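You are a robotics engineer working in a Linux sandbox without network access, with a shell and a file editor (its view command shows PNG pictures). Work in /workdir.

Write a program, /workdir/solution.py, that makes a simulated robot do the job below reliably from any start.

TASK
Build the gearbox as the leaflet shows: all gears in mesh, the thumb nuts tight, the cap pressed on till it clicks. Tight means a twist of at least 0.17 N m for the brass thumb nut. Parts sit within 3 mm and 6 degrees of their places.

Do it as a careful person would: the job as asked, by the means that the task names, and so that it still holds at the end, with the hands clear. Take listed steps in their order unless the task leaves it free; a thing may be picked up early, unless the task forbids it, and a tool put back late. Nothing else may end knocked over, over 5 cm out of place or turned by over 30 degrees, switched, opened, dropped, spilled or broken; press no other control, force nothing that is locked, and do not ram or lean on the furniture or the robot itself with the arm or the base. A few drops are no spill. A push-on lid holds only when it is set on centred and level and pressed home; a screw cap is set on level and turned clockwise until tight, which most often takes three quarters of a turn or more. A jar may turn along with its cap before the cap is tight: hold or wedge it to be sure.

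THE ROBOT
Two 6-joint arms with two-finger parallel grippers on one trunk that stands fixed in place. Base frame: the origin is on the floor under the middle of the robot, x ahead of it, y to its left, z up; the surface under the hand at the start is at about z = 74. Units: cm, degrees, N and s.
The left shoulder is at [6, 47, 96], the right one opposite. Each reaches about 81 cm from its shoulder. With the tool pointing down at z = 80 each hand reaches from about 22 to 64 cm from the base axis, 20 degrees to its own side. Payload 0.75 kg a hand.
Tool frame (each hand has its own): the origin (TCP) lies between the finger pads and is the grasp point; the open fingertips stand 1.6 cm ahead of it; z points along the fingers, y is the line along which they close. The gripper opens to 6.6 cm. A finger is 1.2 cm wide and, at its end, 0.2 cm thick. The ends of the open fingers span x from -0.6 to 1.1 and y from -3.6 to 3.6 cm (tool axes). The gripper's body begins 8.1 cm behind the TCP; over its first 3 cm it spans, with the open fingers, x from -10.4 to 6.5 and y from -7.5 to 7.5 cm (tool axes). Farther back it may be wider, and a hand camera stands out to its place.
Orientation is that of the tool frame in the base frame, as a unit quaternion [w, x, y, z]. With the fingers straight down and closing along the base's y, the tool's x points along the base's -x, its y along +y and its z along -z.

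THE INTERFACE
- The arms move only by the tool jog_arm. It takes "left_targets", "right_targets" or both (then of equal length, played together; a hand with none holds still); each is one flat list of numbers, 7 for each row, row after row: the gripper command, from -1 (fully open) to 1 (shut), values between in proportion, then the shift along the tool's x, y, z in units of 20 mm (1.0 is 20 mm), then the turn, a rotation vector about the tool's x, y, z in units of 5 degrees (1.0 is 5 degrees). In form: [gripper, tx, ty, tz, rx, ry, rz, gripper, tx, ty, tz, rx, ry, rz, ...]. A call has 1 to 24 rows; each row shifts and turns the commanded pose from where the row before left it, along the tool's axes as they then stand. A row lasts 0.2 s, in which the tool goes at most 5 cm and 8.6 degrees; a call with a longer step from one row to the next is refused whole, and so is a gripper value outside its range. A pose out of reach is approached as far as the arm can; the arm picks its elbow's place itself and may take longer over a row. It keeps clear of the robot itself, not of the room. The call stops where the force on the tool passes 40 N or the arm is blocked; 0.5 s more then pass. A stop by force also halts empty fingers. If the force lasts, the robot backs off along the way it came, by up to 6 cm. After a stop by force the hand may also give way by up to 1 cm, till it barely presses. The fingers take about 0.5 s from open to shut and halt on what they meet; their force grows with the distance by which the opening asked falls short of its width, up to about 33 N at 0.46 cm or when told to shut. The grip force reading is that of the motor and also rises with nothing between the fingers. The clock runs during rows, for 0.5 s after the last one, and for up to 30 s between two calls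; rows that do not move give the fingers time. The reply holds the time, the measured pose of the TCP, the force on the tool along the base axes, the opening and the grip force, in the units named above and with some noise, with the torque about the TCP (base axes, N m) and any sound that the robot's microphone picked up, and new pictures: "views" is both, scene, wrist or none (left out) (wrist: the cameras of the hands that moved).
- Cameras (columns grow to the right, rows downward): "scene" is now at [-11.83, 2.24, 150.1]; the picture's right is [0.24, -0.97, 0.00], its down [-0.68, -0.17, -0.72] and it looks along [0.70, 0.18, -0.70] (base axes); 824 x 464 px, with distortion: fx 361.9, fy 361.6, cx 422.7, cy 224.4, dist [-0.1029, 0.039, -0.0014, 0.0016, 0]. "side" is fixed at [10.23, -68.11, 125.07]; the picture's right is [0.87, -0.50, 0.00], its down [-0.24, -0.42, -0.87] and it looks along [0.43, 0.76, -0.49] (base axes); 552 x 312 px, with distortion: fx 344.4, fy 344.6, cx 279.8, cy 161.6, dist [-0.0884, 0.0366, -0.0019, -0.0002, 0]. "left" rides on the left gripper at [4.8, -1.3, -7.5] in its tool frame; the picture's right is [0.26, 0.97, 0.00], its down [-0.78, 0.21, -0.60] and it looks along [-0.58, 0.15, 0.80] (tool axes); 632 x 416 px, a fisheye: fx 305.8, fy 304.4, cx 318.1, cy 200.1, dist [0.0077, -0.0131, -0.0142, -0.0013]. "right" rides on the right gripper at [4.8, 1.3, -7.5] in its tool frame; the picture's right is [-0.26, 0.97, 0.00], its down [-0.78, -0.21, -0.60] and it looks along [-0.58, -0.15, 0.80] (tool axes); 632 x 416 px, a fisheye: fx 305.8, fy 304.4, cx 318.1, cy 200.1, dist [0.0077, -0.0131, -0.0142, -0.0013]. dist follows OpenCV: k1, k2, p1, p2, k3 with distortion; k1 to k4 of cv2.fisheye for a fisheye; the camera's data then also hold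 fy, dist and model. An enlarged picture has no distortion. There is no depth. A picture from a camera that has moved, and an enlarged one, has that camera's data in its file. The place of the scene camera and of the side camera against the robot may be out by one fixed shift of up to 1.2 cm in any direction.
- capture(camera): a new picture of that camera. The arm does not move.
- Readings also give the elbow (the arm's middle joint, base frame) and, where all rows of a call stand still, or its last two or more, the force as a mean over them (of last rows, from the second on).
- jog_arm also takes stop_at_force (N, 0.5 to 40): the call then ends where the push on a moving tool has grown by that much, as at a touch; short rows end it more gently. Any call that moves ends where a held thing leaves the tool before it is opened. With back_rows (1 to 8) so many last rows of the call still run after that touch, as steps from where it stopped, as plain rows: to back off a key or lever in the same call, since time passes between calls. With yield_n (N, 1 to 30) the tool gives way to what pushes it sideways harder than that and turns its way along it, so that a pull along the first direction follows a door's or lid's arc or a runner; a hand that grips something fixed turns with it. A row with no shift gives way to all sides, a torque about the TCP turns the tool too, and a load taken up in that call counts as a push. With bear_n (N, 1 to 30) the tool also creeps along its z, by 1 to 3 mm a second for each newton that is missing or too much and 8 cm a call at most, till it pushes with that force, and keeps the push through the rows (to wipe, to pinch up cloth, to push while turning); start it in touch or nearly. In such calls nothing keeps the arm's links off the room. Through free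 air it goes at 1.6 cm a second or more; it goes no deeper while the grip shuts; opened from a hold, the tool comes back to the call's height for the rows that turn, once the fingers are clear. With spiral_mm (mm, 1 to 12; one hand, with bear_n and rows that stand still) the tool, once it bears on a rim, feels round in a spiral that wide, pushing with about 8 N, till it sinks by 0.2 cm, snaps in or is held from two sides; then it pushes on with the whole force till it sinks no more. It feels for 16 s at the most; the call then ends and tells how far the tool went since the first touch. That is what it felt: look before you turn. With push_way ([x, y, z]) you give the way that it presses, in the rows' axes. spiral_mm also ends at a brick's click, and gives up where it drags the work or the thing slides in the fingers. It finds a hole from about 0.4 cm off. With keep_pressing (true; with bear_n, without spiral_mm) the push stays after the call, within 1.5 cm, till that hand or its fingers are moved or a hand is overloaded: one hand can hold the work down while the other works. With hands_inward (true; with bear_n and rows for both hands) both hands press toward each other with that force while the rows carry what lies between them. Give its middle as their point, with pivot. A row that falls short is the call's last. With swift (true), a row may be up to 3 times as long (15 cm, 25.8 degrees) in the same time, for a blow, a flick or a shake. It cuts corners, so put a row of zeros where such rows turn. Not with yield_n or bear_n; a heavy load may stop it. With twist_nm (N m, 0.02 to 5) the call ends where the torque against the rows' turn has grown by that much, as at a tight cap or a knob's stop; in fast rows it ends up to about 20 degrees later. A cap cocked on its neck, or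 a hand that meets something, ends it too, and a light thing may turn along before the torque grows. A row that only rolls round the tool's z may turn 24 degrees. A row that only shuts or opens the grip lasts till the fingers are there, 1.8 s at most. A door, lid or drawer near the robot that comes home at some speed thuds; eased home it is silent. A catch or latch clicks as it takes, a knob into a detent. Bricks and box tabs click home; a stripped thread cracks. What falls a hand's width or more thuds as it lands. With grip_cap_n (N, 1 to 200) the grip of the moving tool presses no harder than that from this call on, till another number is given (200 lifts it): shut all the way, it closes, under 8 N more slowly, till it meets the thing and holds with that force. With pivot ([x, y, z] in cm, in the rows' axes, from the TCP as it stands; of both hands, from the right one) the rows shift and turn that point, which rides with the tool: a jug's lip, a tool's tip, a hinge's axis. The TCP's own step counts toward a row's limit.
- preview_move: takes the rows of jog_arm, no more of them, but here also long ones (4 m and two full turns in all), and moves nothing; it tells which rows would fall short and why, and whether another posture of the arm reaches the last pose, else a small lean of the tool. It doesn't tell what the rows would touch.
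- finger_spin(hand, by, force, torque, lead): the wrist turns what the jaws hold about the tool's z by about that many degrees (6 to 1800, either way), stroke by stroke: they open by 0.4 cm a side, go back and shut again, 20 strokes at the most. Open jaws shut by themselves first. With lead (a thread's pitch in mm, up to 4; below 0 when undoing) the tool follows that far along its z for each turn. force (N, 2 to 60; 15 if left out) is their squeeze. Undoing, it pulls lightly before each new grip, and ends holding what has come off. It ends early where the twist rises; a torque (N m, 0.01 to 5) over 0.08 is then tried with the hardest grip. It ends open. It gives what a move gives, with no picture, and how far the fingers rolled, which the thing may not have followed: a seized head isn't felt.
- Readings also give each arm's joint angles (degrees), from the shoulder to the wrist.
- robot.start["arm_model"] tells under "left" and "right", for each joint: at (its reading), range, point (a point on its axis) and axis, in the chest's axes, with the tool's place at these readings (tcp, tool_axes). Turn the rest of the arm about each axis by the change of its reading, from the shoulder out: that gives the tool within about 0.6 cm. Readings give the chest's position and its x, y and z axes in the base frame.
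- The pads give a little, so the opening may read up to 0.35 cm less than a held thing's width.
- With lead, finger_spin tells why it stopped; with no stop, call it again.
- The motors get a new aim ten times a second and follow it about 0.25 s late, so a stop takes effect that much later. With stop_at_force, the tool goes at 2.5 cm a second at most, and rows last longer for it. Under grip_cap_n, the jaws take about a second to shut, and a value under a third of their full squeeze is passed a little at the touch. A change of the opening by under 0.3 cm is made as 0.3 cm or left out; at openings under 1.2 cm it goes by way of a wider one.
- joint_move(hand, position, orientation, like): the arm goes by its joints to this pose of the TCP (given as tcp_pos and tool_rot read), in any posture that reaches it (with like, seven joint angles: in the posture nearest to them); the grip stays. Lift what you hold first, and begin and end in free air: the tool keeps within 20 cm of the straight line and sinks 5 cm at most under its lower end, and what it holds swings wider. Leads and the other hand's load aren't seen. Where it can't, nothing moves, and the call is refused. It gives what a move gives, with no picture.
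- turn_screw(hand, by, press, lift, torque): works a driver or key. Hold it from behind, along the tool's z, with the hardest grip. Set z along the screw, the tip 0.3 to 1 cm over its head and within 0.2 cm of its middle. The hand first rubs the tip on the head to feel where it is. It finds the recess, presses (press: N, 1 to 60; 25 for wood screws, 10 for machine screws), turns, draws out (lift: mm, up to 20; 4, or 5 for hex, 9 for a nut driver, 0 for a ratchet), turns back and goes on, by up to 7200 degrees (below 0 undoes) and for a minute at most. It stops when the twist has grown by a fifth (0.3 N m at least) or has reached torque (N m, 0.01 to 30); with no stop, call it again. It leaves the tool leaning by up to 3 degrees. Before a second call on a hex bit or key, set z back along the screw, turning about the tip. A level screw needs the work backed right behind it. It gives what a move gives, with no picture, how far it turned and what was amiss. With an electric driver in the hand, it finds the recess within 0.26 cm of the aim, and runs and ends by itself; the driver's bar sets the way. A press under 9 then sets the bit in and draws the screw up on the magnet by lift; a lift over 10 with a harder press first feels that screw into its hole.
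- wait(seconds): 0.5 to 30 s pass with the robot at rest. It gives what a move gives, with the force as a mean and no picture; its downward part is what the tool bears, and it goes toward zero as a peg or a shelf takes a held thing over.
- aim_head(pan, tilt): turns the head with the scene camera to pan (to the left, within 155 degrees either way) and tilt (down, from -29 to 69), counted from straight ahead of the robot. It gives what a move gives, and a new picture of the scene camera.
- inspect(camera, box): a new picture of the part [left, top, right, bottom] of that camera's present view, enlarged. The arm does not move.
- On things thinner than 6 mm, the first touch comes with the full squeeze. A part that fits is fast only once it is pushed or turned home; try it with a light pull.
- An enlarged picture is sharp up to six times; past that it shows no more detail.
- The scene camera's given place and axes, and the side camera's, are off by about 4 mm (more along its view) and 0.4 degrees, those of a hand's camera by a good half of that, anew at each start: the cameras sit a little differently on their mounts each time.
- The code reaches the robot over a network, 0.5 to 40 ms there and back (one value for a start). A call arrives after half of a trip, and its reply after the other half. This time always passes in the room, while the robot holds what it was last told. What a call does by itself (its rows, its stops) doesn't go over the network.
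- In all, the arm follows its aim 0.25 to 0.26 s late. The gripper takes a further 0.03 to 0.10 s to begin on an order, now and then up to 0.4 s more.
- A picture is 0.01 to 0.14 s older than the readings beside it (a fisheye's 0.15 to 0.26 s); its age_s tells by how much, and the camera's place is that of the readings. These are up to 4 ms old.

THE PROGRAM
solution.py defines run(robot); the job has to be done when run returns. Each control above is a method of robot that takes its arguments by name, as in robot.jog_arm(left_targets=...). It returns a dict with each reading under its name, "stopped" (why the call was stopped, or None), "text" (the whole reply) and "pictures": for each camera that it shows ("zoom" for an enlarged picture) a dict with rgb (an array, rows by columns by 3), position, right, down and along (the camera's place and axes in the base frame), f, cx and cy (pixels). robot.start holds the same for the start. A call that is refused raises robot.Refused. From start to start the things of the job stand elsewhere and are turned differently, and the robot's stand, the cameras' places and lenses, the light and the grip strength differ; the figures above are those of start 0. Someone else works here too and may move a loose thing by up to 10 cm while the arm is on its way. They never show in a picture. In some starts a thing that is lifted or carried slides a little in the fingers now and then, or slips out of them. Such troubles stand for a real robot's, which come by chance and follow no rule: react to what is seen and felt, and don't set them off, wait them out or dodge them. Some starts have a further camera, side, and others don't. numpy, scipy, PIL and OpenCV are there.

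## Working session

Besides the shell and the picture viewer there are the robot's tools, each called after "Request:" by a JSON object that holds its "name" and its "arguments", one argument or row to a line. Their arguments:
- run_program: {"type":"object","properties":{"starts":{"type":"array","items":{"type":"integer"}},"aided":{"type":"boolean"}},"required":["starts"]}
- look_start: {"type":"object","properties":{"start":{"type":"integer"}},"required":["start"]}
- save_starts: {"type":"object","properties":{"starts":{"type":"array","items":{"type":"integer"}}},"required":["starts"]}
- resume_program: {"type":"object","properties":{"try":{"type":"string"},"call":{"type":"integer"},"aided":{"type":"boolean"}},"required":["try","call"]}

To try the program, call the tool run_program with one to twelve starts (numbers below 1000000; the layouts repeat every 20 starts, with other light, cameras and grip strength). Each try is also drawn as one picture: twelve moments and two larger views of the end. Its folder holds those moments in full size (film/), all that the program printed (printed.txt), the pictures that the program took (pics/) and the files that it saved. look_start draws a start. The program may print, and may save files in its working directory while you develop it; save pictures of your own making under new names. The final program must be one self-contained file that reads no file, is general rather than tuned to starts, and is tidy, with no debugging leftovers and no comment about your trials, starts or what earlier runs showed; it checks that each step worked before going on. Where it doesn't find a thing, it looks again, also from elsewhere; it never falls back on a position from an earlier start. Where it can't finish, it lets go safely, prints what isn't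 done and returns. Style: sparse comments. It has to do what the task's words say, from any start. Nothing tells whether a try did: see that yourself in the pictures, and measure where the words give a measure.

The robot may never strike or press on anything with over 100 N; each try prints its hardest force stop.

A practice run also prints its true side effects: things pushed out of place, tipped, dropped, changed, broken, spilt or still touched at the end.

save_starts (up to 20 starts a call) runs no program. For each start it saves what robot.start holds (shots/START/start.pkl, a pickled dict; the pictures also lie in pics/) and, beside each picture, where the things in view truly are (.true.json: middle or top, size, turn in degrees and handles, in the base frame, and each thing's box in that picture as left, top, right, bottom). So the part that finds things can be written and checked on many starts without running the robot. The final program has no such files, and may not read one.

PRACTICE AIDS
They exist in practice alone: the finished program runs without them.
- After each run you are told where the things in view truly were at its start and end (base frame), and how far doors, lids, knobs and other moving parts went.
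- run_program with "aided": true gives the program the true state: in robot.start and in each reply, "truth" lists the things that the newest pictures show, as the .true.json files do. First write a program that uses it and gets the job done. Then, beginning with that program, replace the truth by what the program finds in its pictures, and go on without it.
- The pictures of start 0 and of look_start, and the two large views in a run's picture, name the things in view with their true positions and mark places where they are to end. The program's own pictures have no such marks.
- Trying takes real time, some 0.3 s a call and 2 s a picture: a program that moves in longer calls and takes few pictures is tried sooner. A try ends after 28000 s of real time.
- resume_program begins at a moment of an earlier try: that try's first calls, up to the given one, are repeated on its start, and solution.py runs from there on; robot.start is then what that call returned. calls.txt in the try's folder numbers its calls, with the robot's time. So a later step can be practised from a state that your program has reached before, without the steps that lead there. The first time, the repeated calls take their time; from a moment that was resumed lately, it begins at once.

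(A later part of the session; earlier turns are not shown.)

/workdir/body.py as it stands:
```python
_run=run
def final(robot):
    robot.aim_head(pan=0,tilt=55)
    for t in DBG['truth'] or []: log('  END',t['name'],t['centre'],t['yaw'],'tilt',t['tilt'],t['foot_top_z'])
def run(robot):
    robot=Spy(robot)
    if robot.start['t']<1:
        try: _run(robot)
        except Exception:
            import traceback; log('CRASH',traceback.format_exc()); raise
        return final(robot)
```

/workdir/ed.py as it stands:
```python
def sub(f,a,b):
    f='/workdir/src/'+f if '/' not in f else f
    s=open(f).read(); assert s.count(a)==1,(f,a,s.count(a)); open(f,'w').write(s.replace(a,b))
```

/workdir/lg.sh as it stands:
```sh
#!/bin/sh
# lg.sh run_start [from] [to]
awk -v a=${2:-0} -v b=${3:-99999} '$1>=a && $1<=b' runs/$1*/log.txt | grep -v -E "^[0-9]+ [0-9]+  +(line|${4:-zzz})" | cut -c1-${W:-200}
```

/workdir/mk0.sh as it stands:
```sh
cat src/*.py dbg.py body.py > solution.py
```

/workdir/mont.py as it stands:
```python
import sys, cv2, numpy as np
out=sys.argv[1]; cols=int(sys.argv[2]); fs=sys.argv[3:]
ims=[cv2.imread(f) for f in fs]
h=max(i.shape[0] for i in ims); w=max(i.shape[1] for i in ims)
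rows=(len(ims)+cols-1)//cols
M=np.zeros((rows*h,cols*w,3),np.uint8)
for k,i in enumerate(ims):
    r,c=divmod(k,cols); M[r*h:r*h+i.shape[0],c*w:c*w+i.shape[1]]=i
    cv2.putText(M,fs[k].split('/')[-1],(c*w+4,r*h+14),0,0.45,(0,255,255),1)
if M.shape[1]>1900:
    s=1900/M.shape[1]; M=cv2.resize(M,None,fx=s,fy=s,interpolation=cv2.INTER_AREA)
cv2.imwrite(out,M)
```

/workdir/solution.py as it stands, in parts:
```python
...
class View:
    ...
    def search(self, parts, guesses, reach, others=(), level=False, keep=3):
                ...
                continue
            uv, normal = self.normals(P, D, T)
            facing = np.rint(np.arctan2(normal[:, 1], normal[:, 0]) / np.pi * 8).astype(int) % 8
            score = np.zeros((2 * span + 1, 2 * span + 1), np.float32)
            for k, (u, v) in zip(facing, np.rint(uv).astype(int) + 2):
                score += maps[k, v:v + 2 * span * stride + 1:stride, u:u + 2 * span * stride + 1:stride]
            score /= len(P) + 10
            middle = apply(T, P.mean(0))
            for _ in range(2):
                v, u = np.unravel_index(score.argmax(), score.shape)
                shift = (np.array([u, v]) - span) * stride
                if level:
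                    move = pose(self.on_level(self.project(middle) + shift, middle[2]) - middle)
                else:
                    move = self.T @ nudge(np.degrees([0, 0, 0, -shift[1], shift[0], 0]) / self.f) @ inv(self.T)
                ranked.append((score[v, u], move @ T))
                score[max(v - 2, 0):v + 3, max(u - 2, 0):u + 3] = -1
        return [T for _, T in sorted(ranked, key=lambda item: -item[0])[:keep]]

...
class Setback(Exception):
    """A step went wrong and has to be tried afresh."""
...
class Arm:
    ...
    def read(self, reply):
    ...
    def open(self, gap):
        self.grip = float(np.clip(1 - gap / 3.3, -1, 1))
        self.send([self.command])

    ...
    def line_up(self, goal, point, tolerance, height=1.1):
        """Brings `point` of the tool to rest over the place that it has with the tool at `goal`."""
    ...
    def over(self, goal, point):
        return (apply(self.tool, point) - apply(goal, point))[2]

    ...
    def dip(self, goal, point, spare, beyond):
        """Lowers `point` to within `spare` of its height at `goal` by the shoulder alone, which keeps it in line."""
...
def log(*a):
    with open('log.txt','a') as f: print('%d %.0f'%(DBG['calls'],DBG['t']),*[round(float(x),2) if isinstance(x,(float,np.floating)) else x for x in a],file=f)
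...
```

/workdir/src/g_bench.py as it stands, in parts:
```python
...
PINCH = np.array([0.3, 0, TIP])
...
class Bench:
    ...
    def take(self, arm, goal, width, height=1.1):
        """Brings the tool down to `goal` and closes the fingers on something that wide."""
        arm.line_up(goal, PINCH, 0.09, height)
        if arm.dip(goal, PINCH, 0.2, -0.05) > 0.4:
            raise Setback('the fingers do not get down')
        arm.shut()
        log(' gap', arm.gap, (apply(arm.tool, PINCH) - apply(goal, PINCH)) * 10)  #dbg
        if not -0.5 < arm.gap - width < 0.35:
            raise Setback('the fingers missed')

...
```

```bash
cd /workdir && ls runs/041_start171/s | grep -E "^01(0|1|2|3).*jpg"; python3 mont.py v/a.png 2 runs/041_start171/s/0103_spot.jpg runs/041_start168/s/0146_base.jpg; ./lg.sh 041_start171 113 150 "lower|travel" | cut -c1-150; sed -n 109,114p runs/041_start171/calls.txt | cut -c1-100
```

```text
0103_spot.jpg
0129_spot.jpg
0136_hand.jpg
113 129  gap 3.86 [-1.36 -2.82 -4.59]
113 129 SETBACK the fingers missed
126 139  find_base 0.78 0.78 [-0.01  0.    0.01  0.06 -0.05  0.05] [-0.01  0.    0.01  0.06 -0.05  0.01]
126 139 survey [('ring', [52.0, 22.3]), ('cover', [55.9, -18.4]), ('sun', [42.2, -13.0]), ('crank', [43.2, 15.1]), ('planet', [39.5, 10.2]), ('planet'
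126 139 station [(np.float64(15.9), [39.0, 0.0]), (np.float64(16.3), [39.0, 1.0]), (np.float64(16.6), [39.0, -1.0])]
126 139 RELAY planet [34. 16.] 0.88
126 139 PICK planet [39.52 10.2  74.21] cost 0.0 left lean 0.0 stretch 49.95 41.94
129 149  spot planet 0.66 [ 0.03  0.05  0.06  0.01  0.   -0.24]
131 151  dip [ 0.58 -1.35  1.03]
132 152  gap 2.05 [ 0.35 -1.22  0.81]
136 155  hand planet 0.54 2.05 [-0.    0.    0.02 -0.01  0.09  0.04]
147 166 RELAY planet [ 52. -30.] 3.99
147 166 PICK planet [36.14  5.95 74.21] cost 1.3 right lean 20.0 stretch 54.41 41.98
109 125.7 s jog_arm
110 126.4 s jog_arm
111 127.2 s jog_arm
112 127.9 s jog_arm
113 129.0 s jog_arm
114 129.8 s joint_move
```

View /workdir/v/a.png

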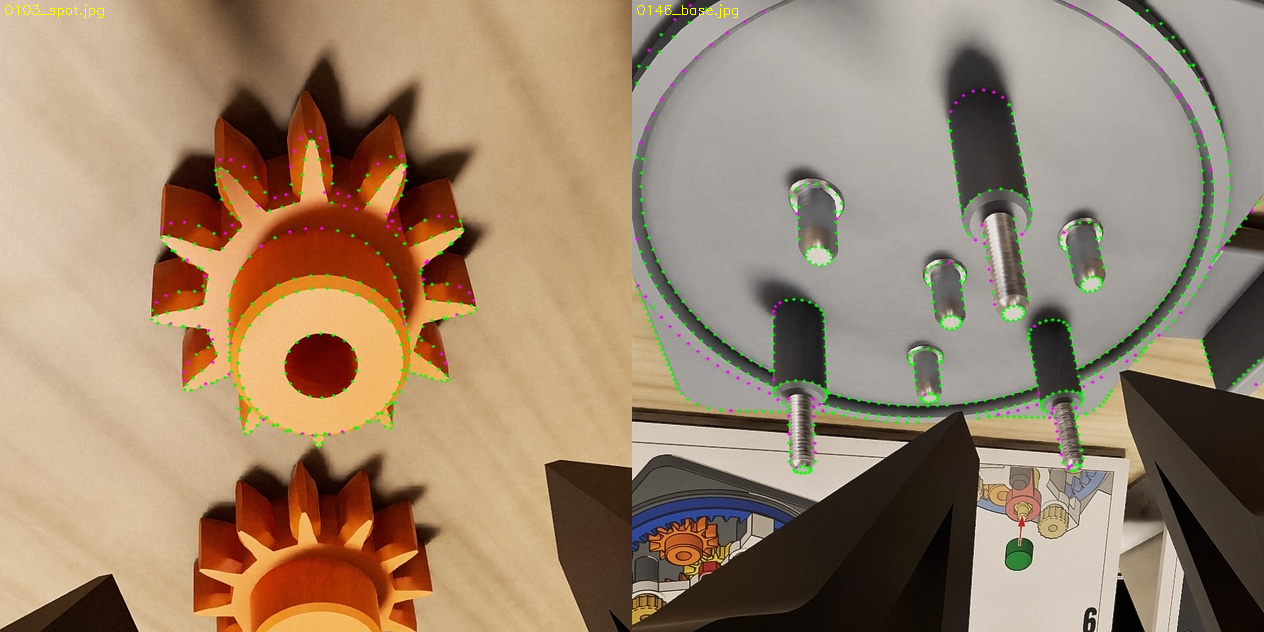

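```bash
cd /workdir && cat > /tmp/e3.py <<'E'
from ed import sub
sub('g_bench.py','''        arm.line_up(goal, PINCH, 0.09, height)
        if arm.dip(goal, PINCH, 0.2, -0.05) > 0.4:
            raise Setback('the fingers do not get down')
''','''        for _ in range(2):
            arm.line_up(goal, PINCH, 0.09, height)
            if -0.3 < arm.dip(goal, PINCH, 0.2, -0.05) < 0.4:
                break
        if arm.over(goal, PINCH) > 0.4:
            raise Setback('the fingers do not get down')
''')
s=open('body.py').read()
s=s.replace("log('CRASH',traceback.format_exc()); raise","log('CRASH',traceback.format_exc()); print('CRASH',traceback.format_exc()[-200:])")
open('body.py','w').write(s)
E
python3 /tmp/e3.py && sh mk0.sh && python3 -m pyflakes solution.py 2>/dev/null | head; python3 -c "import solution" && rm -rf bak/src_041 && cp -r src bak/src_042; df -h /workdir | tail -1
```

```text
/dev/vda        252G   12G   70G  14% /
```

Request:
{"name": "run_program", "arguments": {
  "starts": [162,165,166,167,168,169,170,171,172,174,175,178],
  "aided": true
}}

```text
start 162: the program ran to its end; ended at 1308 s after 1085 calls; force stops 0; side effects: none; picture: runs/042_start162/film.png
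truly, at the start (base frame, cm): gearbox base middle [50.5, 3.9, 76.9], turned -90.0 degrees; skate bearing middle [29.7, -7.0, 75.5], turned -91.0 degrees; skate bearing middle [29.7, -12.4, 75.5], turned -91.0 degrees; skate bearing middle [29.6, -17.8, 75.5], turned -91.0 degrees; skate bearing middle [29.5, -23.2, 75.5], turned -91.0 degrees; ring gear middle [52.6, 22.8, 74.6], turned -77.0 degrees; planet gear middle [35.9, 27.5, 75.1], turned -89.0 degrees; planet gear middle [31.9, 13.0, 75.1], turned -108.0 degrees; planet gear middle [37.6, 5.2, 75.1], turned -151.0 degrees; sun gear middle [39.5, 20.3, 77.6], turned -107.0 degrees; three-armed cover middle [49.5, -16.6, 75.1], turned 175.0 degrees; hand crank middle [38.8, -3.1, 75.7], turned -74.0 degrees; brass thumb nut middle [39.7, -11.6, 74.8], turned -21.0 degrees; brass thumb nut middle [60.7, -23.6, 74.8], turned 109.0 degrees; brass thumb nut middle [38.2, -23.0, 74.8], turned -137.0 degrees; shaft cap middle [61.5, -15.1, 74.7], turned 53.0 degrees
truly, at the end (base frame, cm): gearbox base middle [39.5, 0.8, 76.9], turned -86.0 degrees; skate bearing middle [38.0, -3.9, 75.7], turned -132.0 degrees; skate bearing middle [37.6, 2.3, 75.7], turned -102.0 degrees; skate bearing middle [43.2, -0.4, 75.6], turned -42.0 degrees; skate bearing middle [39.6, -0.7, 75.6], turned -146.0 degrees; ring gear middle [39.5, -0.6, 75.8], turned -149.0 degrees; planet gear middle [43.2, -0.4, 76.4], turned -78.0 degrees; planet gear middle [37.6, 2.3, 76.5], turned -137.0 degrees; planet gear middle [38.0, -3.9, 76.5], turned 161.0 degrees; sun gear middle [39.6, -0.7, 78.9], turned -109.0 degrees; three-armed cover middle [40.2, 0.6, 77.6], turned 154.0 degrees; hand crank middle [38.9, -2.8, 82.3], turned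 -108.0 degrees; brass thumb nut middle [35.4, -1.0, 79.5], turned -79.0 degrees; brass thumb nut middle [41.4, 3.1, 79.5], turned 140.0 degrees; brass thumb nut middle [42.0, -4.1, 79.5], turned -107.0 degrees; shaft cap middle [39.6, -0.7, 82.4], turned 93.0 degrees
nut tightened to 0.29 N m
nut tightened to 0.30 N m
nut tightened to 0.23 N m
the gearbox is built

start 165: the program ran to its end; ended at 1399 s after 1102 calls; force stops 0; side effects: none; picture: runs/042_start165/film.png
truly, at the start (base frame, cm): gearbox base middle [46.5, 4.8, 76.9], turned -79.0 degrees; skate bearing middle [28.3, 2.7, 75.5], turned -100.0 degrees; skate bearing middle [27.3, -2.6, 75.5], turned -100.0 degrees; skate bearing middle [26.4, -7.9, 75.5], turned -100.0 degrees; skate bearing middle [25.4, -13.2, 75.5], turned -100.0 degrees; ring gear middle [49.1, 29.8, 74.6], turned 5.0 degrees; planet gear middle [27.0, 32.9, 75.1], turned -46.0 degrees; planet gear middle [26.5, 25.7, 75.1], turned -102.0 degrees; planet gear middle [26.7, 18.5, 75.1], turned -90.0 degrees; sun gear middle [35.4, 31.1, 77.6], turned 40.0 degrees; three-armed cover middle [43.0, -15.1, 75.1], turned 26.0 degrees; hand crank middle [34.3, 17.7, 75.7], turned -92.0 degrees; brass thumb nut middle [52.5, 18.7, 74.8], turned -65.0 degrees; brass thumb nut middle [28.8, 9.0, 74.8], turned 90.0 degrees; brass thumb nut middle [34.0, 10.5, 74.8], turned -117.0 degrees; shaft cap middle [54.3, -9.7, 74.7], turned 152.0 degrees
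truly, at the end (base frame, cm): gearbox base middle [40.7, 1.1, 76.9], turned -75.0 degrees; skate bearing middle [40.1, -3.7, 75.7], turned -133.0 degrees; skate bearing middle [38.5, 2.3, 75.6], turned -132.0 degrees; skate bearing middle [41.1, -0.2, 75.7], turned 44.0 degrees; skate bearing middle [44.5, 0.7, 75.7], turned -163.0 degrees; ring gear middle [41.0, -0.2, 75.8], turned -88.0 degrees; planet gear middle [40.1, -3.7, 76.5], turned -11.0 degrees; planet gear middle [44.5, 0.6, 76.5], turned -68.0 degrees; planet gear middle [38.5, 2.3, 76.4], turned -68.0 degrees; sun gear middle [41.1, -0.4, 78.9], turned 53.0 degrees; three-armed cover middle [42.0, -1.2, 77.6], turned 45.0 degrees; hand crank middle [42.1, -2.6, 82.2], turned -68.0 degrees; brass thumb nut middle [44.0, -3.2, 79.5], turned -114.0 degrees; brass thumb nut middle [42.1, 3.8, 79.5], turned 88.0 degrees; brass thumb nut middle [37.0, -1.4, 79.5], turned 153.0 degrees; shaft cap middle [41.2, -0.5, 82.4], turned -158.0 degrees
setback: the base is not where it was
nut tightened to 0.28 N m
nut tightened to 0.26 N m
nut tightened to 0.29 N m
the gearbox is built

start 166: the program ran to its end; ended at 1368 s after 1102 calls; force stops 0; side effects: none; picture: runs/042_start166/film.png
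truly, at the start (base frame, cm): gearbox base middle [51.8, -8.2, 76.9], turned -94.0 degrees; skate bearing middle [30.0, -19.7, 75.5], turned -89.0 degrees; skate bearing middle [30.1, -25.1, 75.5], turned -89.0 degrees; skate bearing middle [30.2, -30.5, 75.5], turned -89.0 degrees; skate bearing middle [30.3, -35.9, 75.5], turned -89.0 degrees; ring gear middle [51.3, 10.7, 74.6], turned -81.0 degrees; planet gear middle [47.2, 23.2, 75.1], turned 77.0 degrees; planet gear middle [31.6, -7.0, 75.1], turned 20.0 degrees; planet gear middle [38.6, -10.8, 75.1], turned 159.0 degrees; sun gear middle [31.6, 14.3, 77.6], turned 126.0 degrees; three-armed cover middle [51.3, -29.6, 75.1], turned -94.0 degrees; hand crank middle [38.3, 2.3, 75.7], turned 52.0 degrees; brass thumb nut middle [40.2, -37.5, 74.8], turned -148.0 degrees; brass thumb nut middle [60.4, -22.8, 74.8], turned -109.0 degrees; brass thumb nut middle [37.6, -30.1, 74.8], turned 60.0 degrees; shaft cap middle [37.4, -19.5, 74.7], turned -9.0 degrees
truly, at the end (base frame, cm): gearbox base middle [35.9, -0.4, 76.9], turned -102.0 degrees; skate bearing middle [39.1, -2.5, 75.7], turned -73.0 degrees; skate bearing middle [33.2, -4.4, 75.7], turned -28.0 degrees; skate bearing middle [34.5, 1.7, 75.7], turned -116.0 degrees; skate bearing middle [35.6, -1.7, 75.7], turned -72.0 degrees; ring gear middle [35.7, -1.8, 75.8], turned -88.0 degrees; planet gear middle [34.5, 1.7, 76.5], turned 76.0 degrees; planet gear middle [33.2, -4.4, 76.5], turned 78.0 degrees; planet gear middle [39.1, -2.5, 76.5], turned 136.0 degrees; sun gear middle [35.7, -1.7, 78.9], turned 153.0 degrees; three-armed cover middle [36.0, -2.9, 77.6], turned 18.0 degrees; hand crank middle [37.7, -0.3, 82.3], turned 34.0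 degrees; brass thumb nut middle [31.5, -0.8, 79.5], turned -152.0 degrees; brass thumb nut middle [38.4, 1.4, 79.5], turned -76.0 degrees; brass thumb nut middle [36.9, -5.7, 79.5], turned 102.0 degrees; shaft cap middle [35.8, -1.6, 82.4], turned -7.0 degrees
nut tightened to 0.29 N m
nut tightened to 0.26 N m
nut tightened to 0.26 N m
the gearbox is built

start 167: the program ran to its end; ended at 1493 s after 1148 calls; force stops 0; side effects: none; picture: runs/042_start167/film.png
truly, at the start (base frame, cm): gearbox base middle [51.4, -8.8, 76.9], turned -94.0 degrees; skate bearing middle [38.7, -25.4, 75.5], turned -110.0 degrees; skate bearing middle [36.8, -30.5, 75.5], turned -110.0 degrees; skate bearing middle [35.0, -35.5, 75.5], turned -110.0 degrees; skate bearing middle [33.1, -40.6, 75.5], turned -110.0 degrees; ring gear middle [52.4, 14.4, 74.6], turned 69.0 degrees; planet gear middle [31.2, 12.1, 75.1], turned -68.0 degrees; planet gear middle [37.7, 13.8, 75.1], turned 89.0 degrees; planet gear middle [31.9, -4.3, 75.1], turned -88.0 degrees; sun gear middle [31.9, -15.1, 77.6], turned 45.0 degrees; three-armed cover middle [49.5, -28.1, 75.1], turned 94.0 degrees; hand crank middle [38.3, -5.4, 75.7], turned -87.0 degrees; brass thumb nut middle [57.2, -41.1, 74.8], turned 70.0 degrees; brass thumb nut middle [60.7, -33.2, 74.8], turned -57.0 degrees; brass thumb nut middle [59.9, -25.1, 74.8], turned -31.0 degrees; shaft cap middle [30.2, 2.5, 74.7], turned 9.0 degrees
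truly, at the end (base frame, cm): gearbox base middle [36.7, -0.4, 76.9], turned -97.0 degrees; skate bearing middle [34.3, -4.6, 75.8], turned -25.0 degrees; skate bearing middle [40.1, -2.2, 75.7], turned -71.0 degrees; skate bearing middle [35.1, 1.6, 75.7], turned -100.0 degrees; skate bearing middle [36.5, -1.8, 75.6], turned -72.0 degrees; ring gear middle [36.5, -1.7, 75.8], turned -22.0 degrees; planet gear middle [35.2, 1.5, 76.5], turned -6.0 degrees; planet gear middle [34.3, -4.6, 76.6], turned 53.0 degrees; planet gear middle [40.1, -2.2, 76.5], turned -95.0 degrees; sun gear middle [36.5, -1.8, 78.9], turned 65.0 degrees; three-armed cover middle [37.4, -0.7, 77.6], turned 143.0 degrees; hand crank middle [35.6, -3.8, 82.3], turned -115.0 degrees; brass thumb nut middle [39.1, 1.6, 79.5], turned 120.0 degrees; brass thumb nut middle [38.1, -5.6, 79.5], turned -59.0 degrees; brass thumb nut middle [32.4, -1.2, 79.5], turned -65.0 degrees; shaft cap middle [36.5, -1.8, 82.4], turned 10.0 degrees
setback: the cover is not where it was
setback: the nut has slipped
nut tightened to 0.27 N m
nut tightened to 0.27 N m
setback: the fingers lost the nut
nut tightened to 0.29 N m
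the gearbox is built

start 168: the program ran to its end; ended at 990 s after 1083 calls; force stops 0; side effects: none; picture: runs/042_start168/film.png
truly, at the start (base frame, cm): gearbox base middle [57.5, 2.4, 76.9], turned -82.0 degrees; skate bearing middle [37.7, -7.1, 75.5], turned -84.0 degrees; skate bearing middle [38.2, -12.5, 75.5], turned -84.0 degrees; skate bearing middle [38.8, -17.9, 75.5], turned -84.0 degrees; skate bearing middle [39.3, -23.2, 75.5], turned -84.0 degrees; ring gear middle [55.7, 24.2, 74.6], turned 95.0 degrees; planet gear middle [35.4, 22.5, 75.1], turned 8.0 degrees; planet gear middle [38.0, 13.5, 75.1], turned 58.0 degrees; planet gear middle [37.7, 5.2, 75.1], turned 74.0 degrees; sun gear middle [44.2, 23.3, 77.6], turned -9.0 degrees; three-armed cover middle [55.3, -16.7, 75.1], turned 92.0 degrees; hand crank middle [44.4, 14.0, 75.7], turned -91.0 degrees; brass thumb nut middle [40.6, -28.7, 74.8], turned 85.0 degrees; brass thumb nut middle [44.2, -14.5, 74.8], turned -169.0 degrees; brass thumb nut middle [45.8, 3.5, 74.8], turned 37.0 degrees; shaft cap middle [65.7, 17.0, 74.7], turned 92.0 degrees
truly, at the end (base frame, cm): gearbox base middle [39.7, 3.1, 77.0], turned -118.0 degrees; skate bearing middle [36.0, -0.1, 75.9], turned -112.0 degrees; skate bearing middle [42.3, 0.2, 76.5], turned -87.0 degrees; skate bearing middle [38.9, 5.4, 75.7], turned -100.0 degrees; skate bearing middle [39.1, 1.9, 75.8], turned -37.0 degrees; ring gear middle [55.7, 24.2, 74.6], turned 95.0 degrees; planet gear middle [35.4, 22.5, 75.1], turned 8.0 degrees; planet gear middle [49.5, 16.8, 75.1], turned 103.0 degrees; planet gear middle [39.4, 26.0, 75.1], turned 60.0 degrees; sun gear middle [44.2,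 23.3, 77.6], turned -9.0 degrees; three-armed cover middle [49.7, -24.9, 75.1], turned 90.0 degrees; hand crank middle [37.5, 17.9, 75.7], turned 14.0 degrees; brass thumb nut middle [40.6, -28.7, 74.8], turned 85.0 degrees; brass thumb nut middle [44.2, -14.5, 74.8], turned -169.0 degrees; brass thumb nut middle [33.6, 13.9, 74.8], turned -25.0 degrees; shaft cap middle [65.7, 17.0, 74.7], turned 92.0 degrees
setback: the base is not where it was
setback: the bearing does not go in
setback: the bearing does not go in
setback: no bearing is to be seen
setback: no bearing is to be seen
setback: no bearing is to be seen
setback: no bearing is to be seen
setback: no bearing is to be seen
setback: no bearing is to be seen
setback: no bearing is to be seen
setback: no bearing is to be seen
not done (it failed again and again): bearing, ring, planet, planet, planet, sun, cover, nut, nut, nut, crank, cap

start 169: the program ran to its end; ended at 1292 s after 1059 calls; force stops 1, the hardest at 90 N; side effects: none; picture: runs/042_start169/film.png
truly, at the start (base frame, cm): gearbox base middle [47.4, 7.0, 76.9], turned -78.0 degrees; skate bearing middle [27.1, -5.1, 75.5], turned -83.0 degrees; skate bearing middle [27.7, -10.5, 75.5], turned -83.0 degrees; skate bearing middle [28.4, -15.9, 75.5], turned -83.0 degrees; skate bearing middle [29.0, -21.2, 75.5], turned -83.0 degrees; ring gear middle [47.5, 27.1, 74.6], turned -82.0 degrees; planet gear middle [31.4, 21.5, 75.1], turned -82.0 degrees; planet gear middle [34.7, 9.3, 75.1], turned -177.0 degrees; planet gear middle [27.3, 1.3, 75.1], turned -41.0 degrees; sun gear middle [26.5, 33.8, 77.6], turned -148.0 degrees; three-armed cover middle [51.1, -14.9, 75.1], turned -85.0 degrees; hand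 crank middle [34.4, 33.9, 75.7], turned 178.0 degrees; brass thumb nut middle [42.0, -23.4, 74.8], turned -127.0 degrees; brass thumb nut middle [35.4, 15.1, 74.8], turned 81.0 degrees; brass thumb nut middle [34.7, -14.2, 74.8], turned -129.0 degrees; shaft cap middle [30.6, 14.6, 74.7], turned 58.0 degrees
truly, at the end (base frame, cm): gearbox base middle [38.3, 1.0, 76.9], turned -79.0 degrees; skate bearing middle [37.4, -3.8, 75.6], turned -140.0 degrees; skate bearing middle [36.2, 2.3, 75.7], turned -106.0 degrees; skate bearing middle [42.1, 0.3, 75.7], turned -90.0 degrees; skate bearing middle [38.6, -0.4, 75.6], turned -118.0 degrees; ring gear middle [38.6, -0.4, 75.8], turned -148.0 degrees; planet gear middle [42.1, 0.3, 76.5], turned -59.0 degrees; planet gear middle [36.2, 2.3, 76.5], turned -179.0 degrees; planet gear middle [37.4, -3.8, 76.4], turned -89.0 degrees; sun gear middle [38.5, -0.3, 78.9], turned 125.0 degrees; three-armed cover middle [37.3, -0.6, 77.6], turned -80.0 degrees; hand crank middle [37.1, 1.7, 82.3], turned 125.0 degrees; brass thumb nut middle [41.3, -3.6, 79.5], turned -95.0 degrees; brass thumb nut middle [39.9, 3.6, 79.5], turned 37.0 degrees; brass thumb nut middle [34.4, -1.2, 79.5], turned -135.0 degrees; shaft cap middle [38.5, -0.2, 82.4], turned 83.0 degrees
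setback: stopped in row 1 (left hand): the force on the tool passed its limit at 90 N (the readings are from after the stop); the commanded pose is now the measured one
nut tightened to 0.26 N m
nut tightened to 0.26 N m
nut tightened to 0.35 N m
the gearbox is built

start 170: the program ran to its end; ended at 1374 s after 1075 calls; force stops 1, the hardest at 40 N; side effects: none; picture: runs/042_start170/film.png
truly, at the start (base frame, cm): gearbox base middle [53.5, 5.3, 76.9], turned -92.0 degrees; skate bearing middle [30.6, -10.7, 75.5], turned -89.0 degrees; skate bearing middle [30.7, -16.1, 75.5], turned -89.0 degrees; skate bearing middle [30.8, -21.5, 75.5], turned -89.0 degrees; skate bearing middle [30.9, -26.9, 75.5], turned -89.0 degrees; ring gear middle [54.2, 23.9, 74.6], turned -101.0 degrees; planet gear middle [41.2, 13.1, 75.1], turned 170.0 degrees; planet gear middle [32.2, 25.1, 75.1], turned -100.0 degrees; planet gear middle [37.4, -9.7, 75.1], turned 82.0 degrees; sun gear middle [33.7, 18.2, 77.6], turned 81.0 degrees; three-armed cover middle [50.4, -13.2, 75.1], turned -91.0 degrees; hand crank middle [40.1, -1.6, 75.7], turned 13.0 degrees; brass thumb nut middle [30.1, -4.7, 74.8], turned 26.0 degrees; brass thumb nut middle [45.5, -28.5, 74.8], turned -102.0 degrees; brass thumb nut middle [41.6, -20.0, 74.8], turned -65.0 degrees; shaft cap middle [35.1, 9.2, 74.7], turned 37.0 degrees
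truly, at the end (base frame, cm): gearbox base middle [34.7, 2.7, 76.9], turned -80.0 degrees; skate bearing middle [33.7, -2.1, 75.7], turned -155.0 degrees; skate bearing middle [32.6, 4.1, 75.7], turned -110.0 degrees; skate bearing middle [38.5, 1.9, 75.7], turned -110.0 degrees; skate bearing middle [34.9, 1.3, 75.7], turned -123.0 degrees; ring gear middle [34.9, 1.4, 75.8], turned 180.0 degrees; planet gear middle [38.5, 1.9, 76.5], turned 146.0 degrees; planet gear middle [32.6, 4.1, 76.5], turned 174.0 degrees; planet gear middle [33.7, -2.0, 76.5], turned 23.0 degrees; sun gear middle [35.0, 1.4, 78.9], turned 70.0 degrees; three-armed cover middle [33.7, 1.1, 77.6], turned -80.0 degrees; hand crank middle [35.9, 3.6, 82.3], turned 70.0 degrees; brass thumb nut middle [37.6, -1.9, 79.5], turned 41.0 degrees; brass thumb nut middle [36.4, 5.3, 79.5], turned -137.0 degrees; brass thumb nut middle [30.8, 0.6, 79.5], turned -58.0 degrees; shaft cap middle [35.1, 1.4, 82.4], turned -44.0 degrees
setback: the planet is not where it was
nut tightened to 0.29 N m
nut tightened to 0.27 N m
nut tightened to 0.23 N m
the gearbox is built

start 171: the program ran to its end; ended at 1719 s after 1476 calls; force stops 0; side effects: none; picture: runs/042_start171/film.png
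truly, at the start (base frame, cm): gearbox base middle [56.5, 0.7, 76.9], turned -94.0 degrees; skate bearing middle [34.6, -12.8, 75.5], turned -91.0 degrees; skate bearing middle [34.5, -18.2, 75.5], turned -91.0 degrees; skate bearing middle [34.4, -23.5, 75.5], turned -91.0 degrees; skate bearing middle [34.2, -28.9, 75.5], turned -91.0 degrees; ring gear middle [52.3, 22.1, 74.6], turned 163.0 degrees; planet gear middle [39.0, 21.8, 75.1], turned 102.0 degrees; planet gear middle [36.8, 15.4, 75.1], turned -85.0 degrees; planet gear middle [36.5, 5.8, 75.1], turned 114.0 degrees; sun gear middle [43.9, -3.5, 77.6], turned -130.0 degrees; three-armed cover middle [57.4, -18.9, 75.1], turned 74.0 degrees; hand crank middle [44.6, 7.1, 75.7], turned -90.0 degrees; brass thumb nut middle [46.5, -18.3, 74.8], turned 101.0 degrees; brass thumb nut middle [44.8, -26.3, 74.8], turned -71.0 degrees; brass thumb nut middle [42.5, -32.0, 74.8], turned -160.0 degrees; shaft cap middle [37.0, -5.5, 74.7], turned -79.0 degrees
truly, at the end (base frame, cm): gearbox base middle [39.0, -0.3, 76.9], turned -65.0 degrees; skate bearing middle [39.3, -5.1, 75.6], turned -126.0 degrees; skate bearing middle [36.7, 0.6, 75.7], turned -82.0 degrees; skate bearing middle [42.9, 0.0, 75.7], turned 175.0 degrees; skate bearing middle [39.7, -1.5, 75.6], turned -65.0 degrees; ring gear middle [39.6, -1.6, 75.8], turned 105.0 degrees; planet gear middle [39.3, -5.1, 76.4], turned 129.0 degrees; planet gear middle [42.9, 0.0, 76.5], turned -81.0 degrees; planet gear middle [36.7, 0.5, 76.5], turned 101.0 degrees; sun gear middle [39.7, -1.5, 78.9], turned -125.0 degrees; three-armed cover middle [40.7, -2.2, 77.6], turned 55.0 degrees; hand crank middle [40.7, -3.6, 82.3], turned -65.0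 degrees; brass thumb nut middle [35.8, -3.3, 79.5], turned 109.0 degrees; brass thumb nut middle [43.0, -4.0, 79.5], turned -20.0 degrees; brass thumb nut middle [40.0, 2.6, 79.5], turned 170.0 degrees; shaft cap middle [39.7, -1.5, 82.4], turned -81.0 degrees
setback: the cap is not where it was
setback: the base is not where it was
setback: the base is not where it was
setback: the base is not where it was
nut tightened to 0.21 N m
nut tightened to 0.28 N m
nut tightened to 0.22 N m
the gearbox is built

start 172: the program ran to its end; ended at 457 s after 458 calls; force stops 0; side effects: none; picture: runs/042_start172/film.png
truly, at the start (base frame, cm): gearbox base middle [52.6, -5.2, 76.9], turned -88.0 degrees; skate bearing middle [31.8, -13.0, 75.5], turned -97.0 degrees; skate bearing middle [31.1, -18.3, 75.5], turned -97.0 degrees; skate bearing middle [30.4, -23.7, 75.5], turned -97.0 degrees; skate bearing middle [29.8, -29.0, 75.5], turned -97.0 degrees; ring gear middle [52.7, 22.8, 74.6], turned -93.0 degrees; planet gear middle [50.0, 9.2, 75.1], turned -9.0 degrees; planet gear middle [32.4, 18.9, 75.1], turned 119.0 degrees; planet gear middle [36.5, -4.6, 75.1], turned 85.0 degrees; sun gear middle [40.6, 13.0, 77.6], turned -125.0 degrees; three-armed cover middle [54.2, -28.0, 75.1], turned -3.0 degrees; hand crank middle [32.2, 5.3, 75.7], turned 131.0 degrees; brass thumb nut middle [38.1, -23.7, 74.8], turned -113.0 degrees; brass thumb nut middle [37.7, -12.1, 74.8], turned -122.0 degrees; brass thumb nut middle [44.8, -18.3, 74.8], turned 104.0 degrees; shaft cap middle [42.7, 19.5, 74.7], turned 14.0 degrees
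truly, at the end (base frame, cm): gearbox base middle [46.8, -13.7, 77.6], turned -106.0 degrees; skate bearing middle [49.8, -16.1, 76.4], turned -78.0 degrees; skate bearing middle [43.7, -17.6, 76.8], turned -33.0 degrees; skate bearing middle [45.5, -11.6, 77.1], turned -87.0 degrees; skate bearing middle [29.7, -29.2, 75.5], turned -97.0 degrees; ring gear middle [52.7, 22.8, 74.6], turned -93.0 degrees; planet gear middle [50.0, 9.2, 75.1], turned -9.0 degrees; planet gear middle [32.4, 18.9, 75.1], turned 119.0 degrees; planet gear middle [43.4, -29.2, 75.1], turned 54.0 degrees; sun gear middle [29.5, 12.6, 77.6], turned -126.0 degrees; three-armed cover middle [54.3, -28.6, 75.1], turned 3.0 degrees; hand crank middle [39.5, 24.7, 75.7], turned 177.0 degrees; brass thumb nut middle [38.1, -23.7, 74.8], turned -113.0 degrees; brass thumb nut middle [40.9, -20.0, 74.8], turned -124.0 degrees; brass thumb nut middle [45.5, -23.1, 74.8], turned 4.0 degrees; shaft cap middle [42.7, 19.5, 74.7], turned 14.0 degrees
setback: the base is not where it was
setback: there is no place for the cover
setback: there is no place for the cover
setback: there is no place for the cover
setback: there is no place for the cover
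setback: there is no place for the cover
setback: there is no place for the cover
setback: there is no place for the cover
not done (it failed again and again): bearing, bearing, ring, planet, planet, planet, sun, cover, nut, nut, nut, crank, cap

start 174: the program ran to its end; ended at 1575 s after 1237 calls; force stops 1, the hardest at 40 N; side effects: none; picture: runs/042_start174/film.png
truly, at the start (base frame, cm): gearbox base middle [50.5, 2.4, 76.9], turned -90.0 degrees; skate bearing middle [32.0, -7.9, 75.5], turned -90.0 degrees; skate bearing middle [32.0, -13.3, 75.5], turned -90.0 degrees; skate bearing middle [32.0, -18.7, 75.5], turned -90.0 degrees; skate bearing middle [32.0, -24.1, 75.5], turned -90.0 degrees; ring gear middle [52.4, 27.5, 74.6], turned -177.0 degrees; planet gear middle [33.6, 28.9, 75.1], turned 14.0 degrees; planet gear middle [40.2, 23.1, 75.1], turned 101.0 degrees; planet gear middle [39.2, -11.5, 75.1], turned -134.0 degrees; sun gear middle [38.9, 14.1, 77.6], turned 106.0 degrees; three-armed cover middle [52.3, -20.4, 75.1], turned 135.0 degrees; hand crank middle [33.2, 5.4, 75.7], turned 41.0 degrees; brass thumb nut middle [30.2, -3.6, 74.8], turned -178.0 degrees; brass thumb nut middle [59.6, -9.5, 74.8], turned 89.0 degrees; brass thumb nut middle [40.6, -22.1, 74.8], turned -74.0 degrees; shaft cap middle [36.9, -5.0, 74.7], turned 92.0 degrees
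truly, at the end (base frame, cm): gearbox base middle [35.7, 4.8, 76.9], turned -77.0 degrees; skate bearing middle [35.0, 0.0, 75.7], turned -152.0 degrees; skate bearing middle [33.6, 6.0, 75.7], turned -47.0 degrees; skate bearing middle [36.0, 3.4, 75.6], turned -151.0 degrees; skate bearing middle [39.6, 4.2, 75.7], turned -119.0 degrees; ring gear middle [36.0, 3.5, 75.8], turned 114.0 degrees; planet gear middle [33.6, 6.0, 76.5], turned -60.0 degrees; planet gear middle [39.5, 4.2, 76.5], turned 92.0 degrees; planet gear middle [35.0, 0.0, 76.5], turned -120.0 degrees; sun gear middle [36.2, 3.4, 78.9], turned 99.0 degrees; three-armed cover middle [36.5, 4.6, 77.6], turned 162.0 degrees; hand crank middle [38.4, 2.5, 82.3], turned -20.0 degrees; brass thumb nut middle [37.3, 7.4, 79.5], turned 162.0 degrees; brass thumb nut middle [38.9, 0.3, 79.5], turned 103.0 degrees; brass thumb nut middle [31.9, 2.5, 79.5], turned -62.0 degrees; shaft cap middle [36.3, 3.4, 82.4], turned 56.0 degrees
setback: the nut is not where it was
setback: stopped in row 9 (left hand): the held thing left the tool; the commanded pose is now the measured one
nut tightened to 0.32 N m
nut tightened to 0.22 N m
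setback: stopped in row 1 (right hand): the held thing left the tool; the commanded pose is now the measured one
nut tightened to 0.26 N m
the gearbox is built

start 175: the program ran to its end; ended at 1511 s after 1231 calls; force stops 0; side effects: none; picture: runs/042_start175/film.png
truly, at the start (base frame, cm): gearbox base middle [53.3, -7.3, 76.9], turned -82.0 degrees; skate bearing middle [38.4, -21.1, 75.5], turned -117.0 degrees; skate bearing middle [35.9, -25.9, 75.5], turned -117.0 degrees; skate bearing middle [33.5, -30.7, 75.5], turned -117.0 degrees; skate bearing middle [31.0, -35.5, 75.5], turned -117.0 degrees; ring gear middle [51.3, 10.9, 74.6], turned -92.0 degrees; planet gear middle [38.5, -11.8, 75.1], turned 73.0 degrees; planet gear middle [30.5, 3.0, 75.1], turned 102.0 degrees; planet gear middle [32.1, 12.5, 75.1], turned 84.0 degrees; sun gear middle [39.2, 6.7, 77.6], turned 31.0 degrees; three-armed cover middle [52.9, -24.8, 75.1], turned 5.0 degrees; hand crank middle [55.7, 22.4, 75.7], turned 10.0 degrees; brass thumb nut middle [35.3, -2.9, 74.8], turned 33.0 degrees; brass thumb nut middle [31.2, -8.0, 74.8], turned 69.0 degrees; brass thumb nut middle [48.4, -38.2, 74.8], turned -1.0 degrees; shaft cap middle [32.3, -16.2, 74.7], turned 4.0 degrees
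truly, at the end (base frame, cm): gearbox base middle [34.9, 0.0, 76.9], turned -102.0 degrees; skate bearing middle [38.1, -2.1, 75.7], turned -101.0 degrees; skate bearing middle [32.2, -4.0, 75.7], turned -39.0 degrees; skate bearing middle [33.5, 2.1, 75.7], turned -107.0 degrees; skate bearing middle [34.6, -1.3, 75.7], turned -95.0 degrees; ring gear middle [34.6, -1.3, 75.8], turned -82.0 degrees; planet gear middle [38.2, -2.1, 76.5], turned 93.0 degrees; planet gear middle [32.2, -4.0, 76.5], turned 33.0 degrees; planet gear middle [33.5, 2.1, 76.5], turned 123.0 degrees; sun gear middle [34.7, -1.2, 78.9], turned 18.0 degrees; three-armed cover middle [35.0, -2.5, 77.6], turned 18.0 degrees; hand crank middle [37.0, -0.4, 82.2], turned 18.0 degrees; brass thumb nut middle [35.9, -5.3, 79.5], turned 47.0 degrees; brass thumb nut middle [30.5, -0.4, 79.5], turned 18.0 degrees; brass thumb nut middle [37.4, 1.8, 79.5], turned 10.0 degrees; shaft cap middle [34.8, -1.1, 82.4], turned -24.0 degrees
setback: stopped in row 17 (right hand): the held thing left the tool; the commanded pose is now the measured one
nut tightened to 0.29 N m
nut tightened to 0.26 N m
nut tightened to 0.27 N m
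the gearbox is built

start 178: the program ran to its end; ended at 566 s after 601 calls; force stops 0; side effects: gb base on the floor; gb bearing2 on the floor; picture: runs/042_start178/film.png
truly, at the start (base frame, cm): gearbox base middle [52.2, 0.9, 76.9], turned -2.0 degrees; skate bearing middle [29.5, -2.2, 75.5], turned -82.0 degrees; skate bearing middle [30.2, -7.6, 75.5], turned -82.0 degrees; skate bearing middle [31.0, -12.9, 75.5], turned -82.0 degrees; skate bearing middle [31.7, -18.3, 75.5], turned -82.0 degrees; ring gear middle [52.0, 28.5, 74.6], turned -139.0 degrees; planet gear middle [36.6, 28.9, 75.1], turned 101.0 degrees; planet gear middle [32.8, 20.1, 75.1], turned -177.0 degrees; planet gear middle [32.6, 6.9, 75.1], turned 53.0 degrees; sun gear middle [39.2, 22.0, 77.6], turned -90.0 degrees; three-armed cover middle [52.3, -20.6, 75.1], turned -68.0 degrees; hand crank middle [39.7, 12.6, 75.7], turned -80.0 degrees; brass thumb nut middle [49.7, -9.7, 74.8], turned 4.0 degrees; brass thumb nut middle [40.1, -18.6, 74.8], turned -74.0 degrees; brass thumb nut middle [38.0, -23.9, 74.8], turned -95.0 degrees; shaft cap middle [38.5, 4.8, 74.7], turned -5.0 degrees
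truly, at the end (base frame, cm): gearbox base middle [19.1, -25.5, 5.9], turned -120.0 degrees; skate bearing middle [18.5, -22.8, 5.5], turned -141.0 degrees; skate bearing middle [21.8, -28.0, 4.2], turned -125.0 degrees; skate bearing middle [15.6, -27.9, 3.5], turned 152.0 degrees; skate bearing middle [28.2, 6.8, 74.3], turned -79.0 degrees; ring gear middle [52.0, 28.5, 74.6], turned -139.0 degrees; planet gear middle [36.6, 28.9, 75.1], turned 101.0 degrees; planet gear middle [32.8, 20.1, 75.1], turned -177.0 degrees; planet gear middle [29.4, 13.1, 75.1], turned 53.0 degrees; sun gear middle [39.2, 22.0, 77.6], turned -90.0 degrees; three-armed cover middle [52.3, -20.6, 75.1], turned -68.0 degrees; hand crank middle [45.6, 16.0, 75.7], turned -48.0 degrees; brass thumb nut middle [49.7, -9.7, 74.8], turned 4.0 degrees; brass thumb nut middle [40.1, -18.6, 74.8], turned -74.0 degrees; brass thumb nut middle [38.0, -23.9, 74.8], turned -95.0 degrees; shaft cap middle [35.4, 14.0, 74.7], turned 9.0 degrees
setback: the base is not where it was
setback: the base is not where it was
setback: no bearing is to be seen
setback: no bearing is to be seen
setback: no bearing is to be seen
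setback: no bearing is to be seen
setback: no bearing is to be seen
setback: no bearing is to be seen
not done (it failed again and again): bearing, bearing, ring, planet, planet, planet, sun, cover, nut, nut, nut, crank, cap
```

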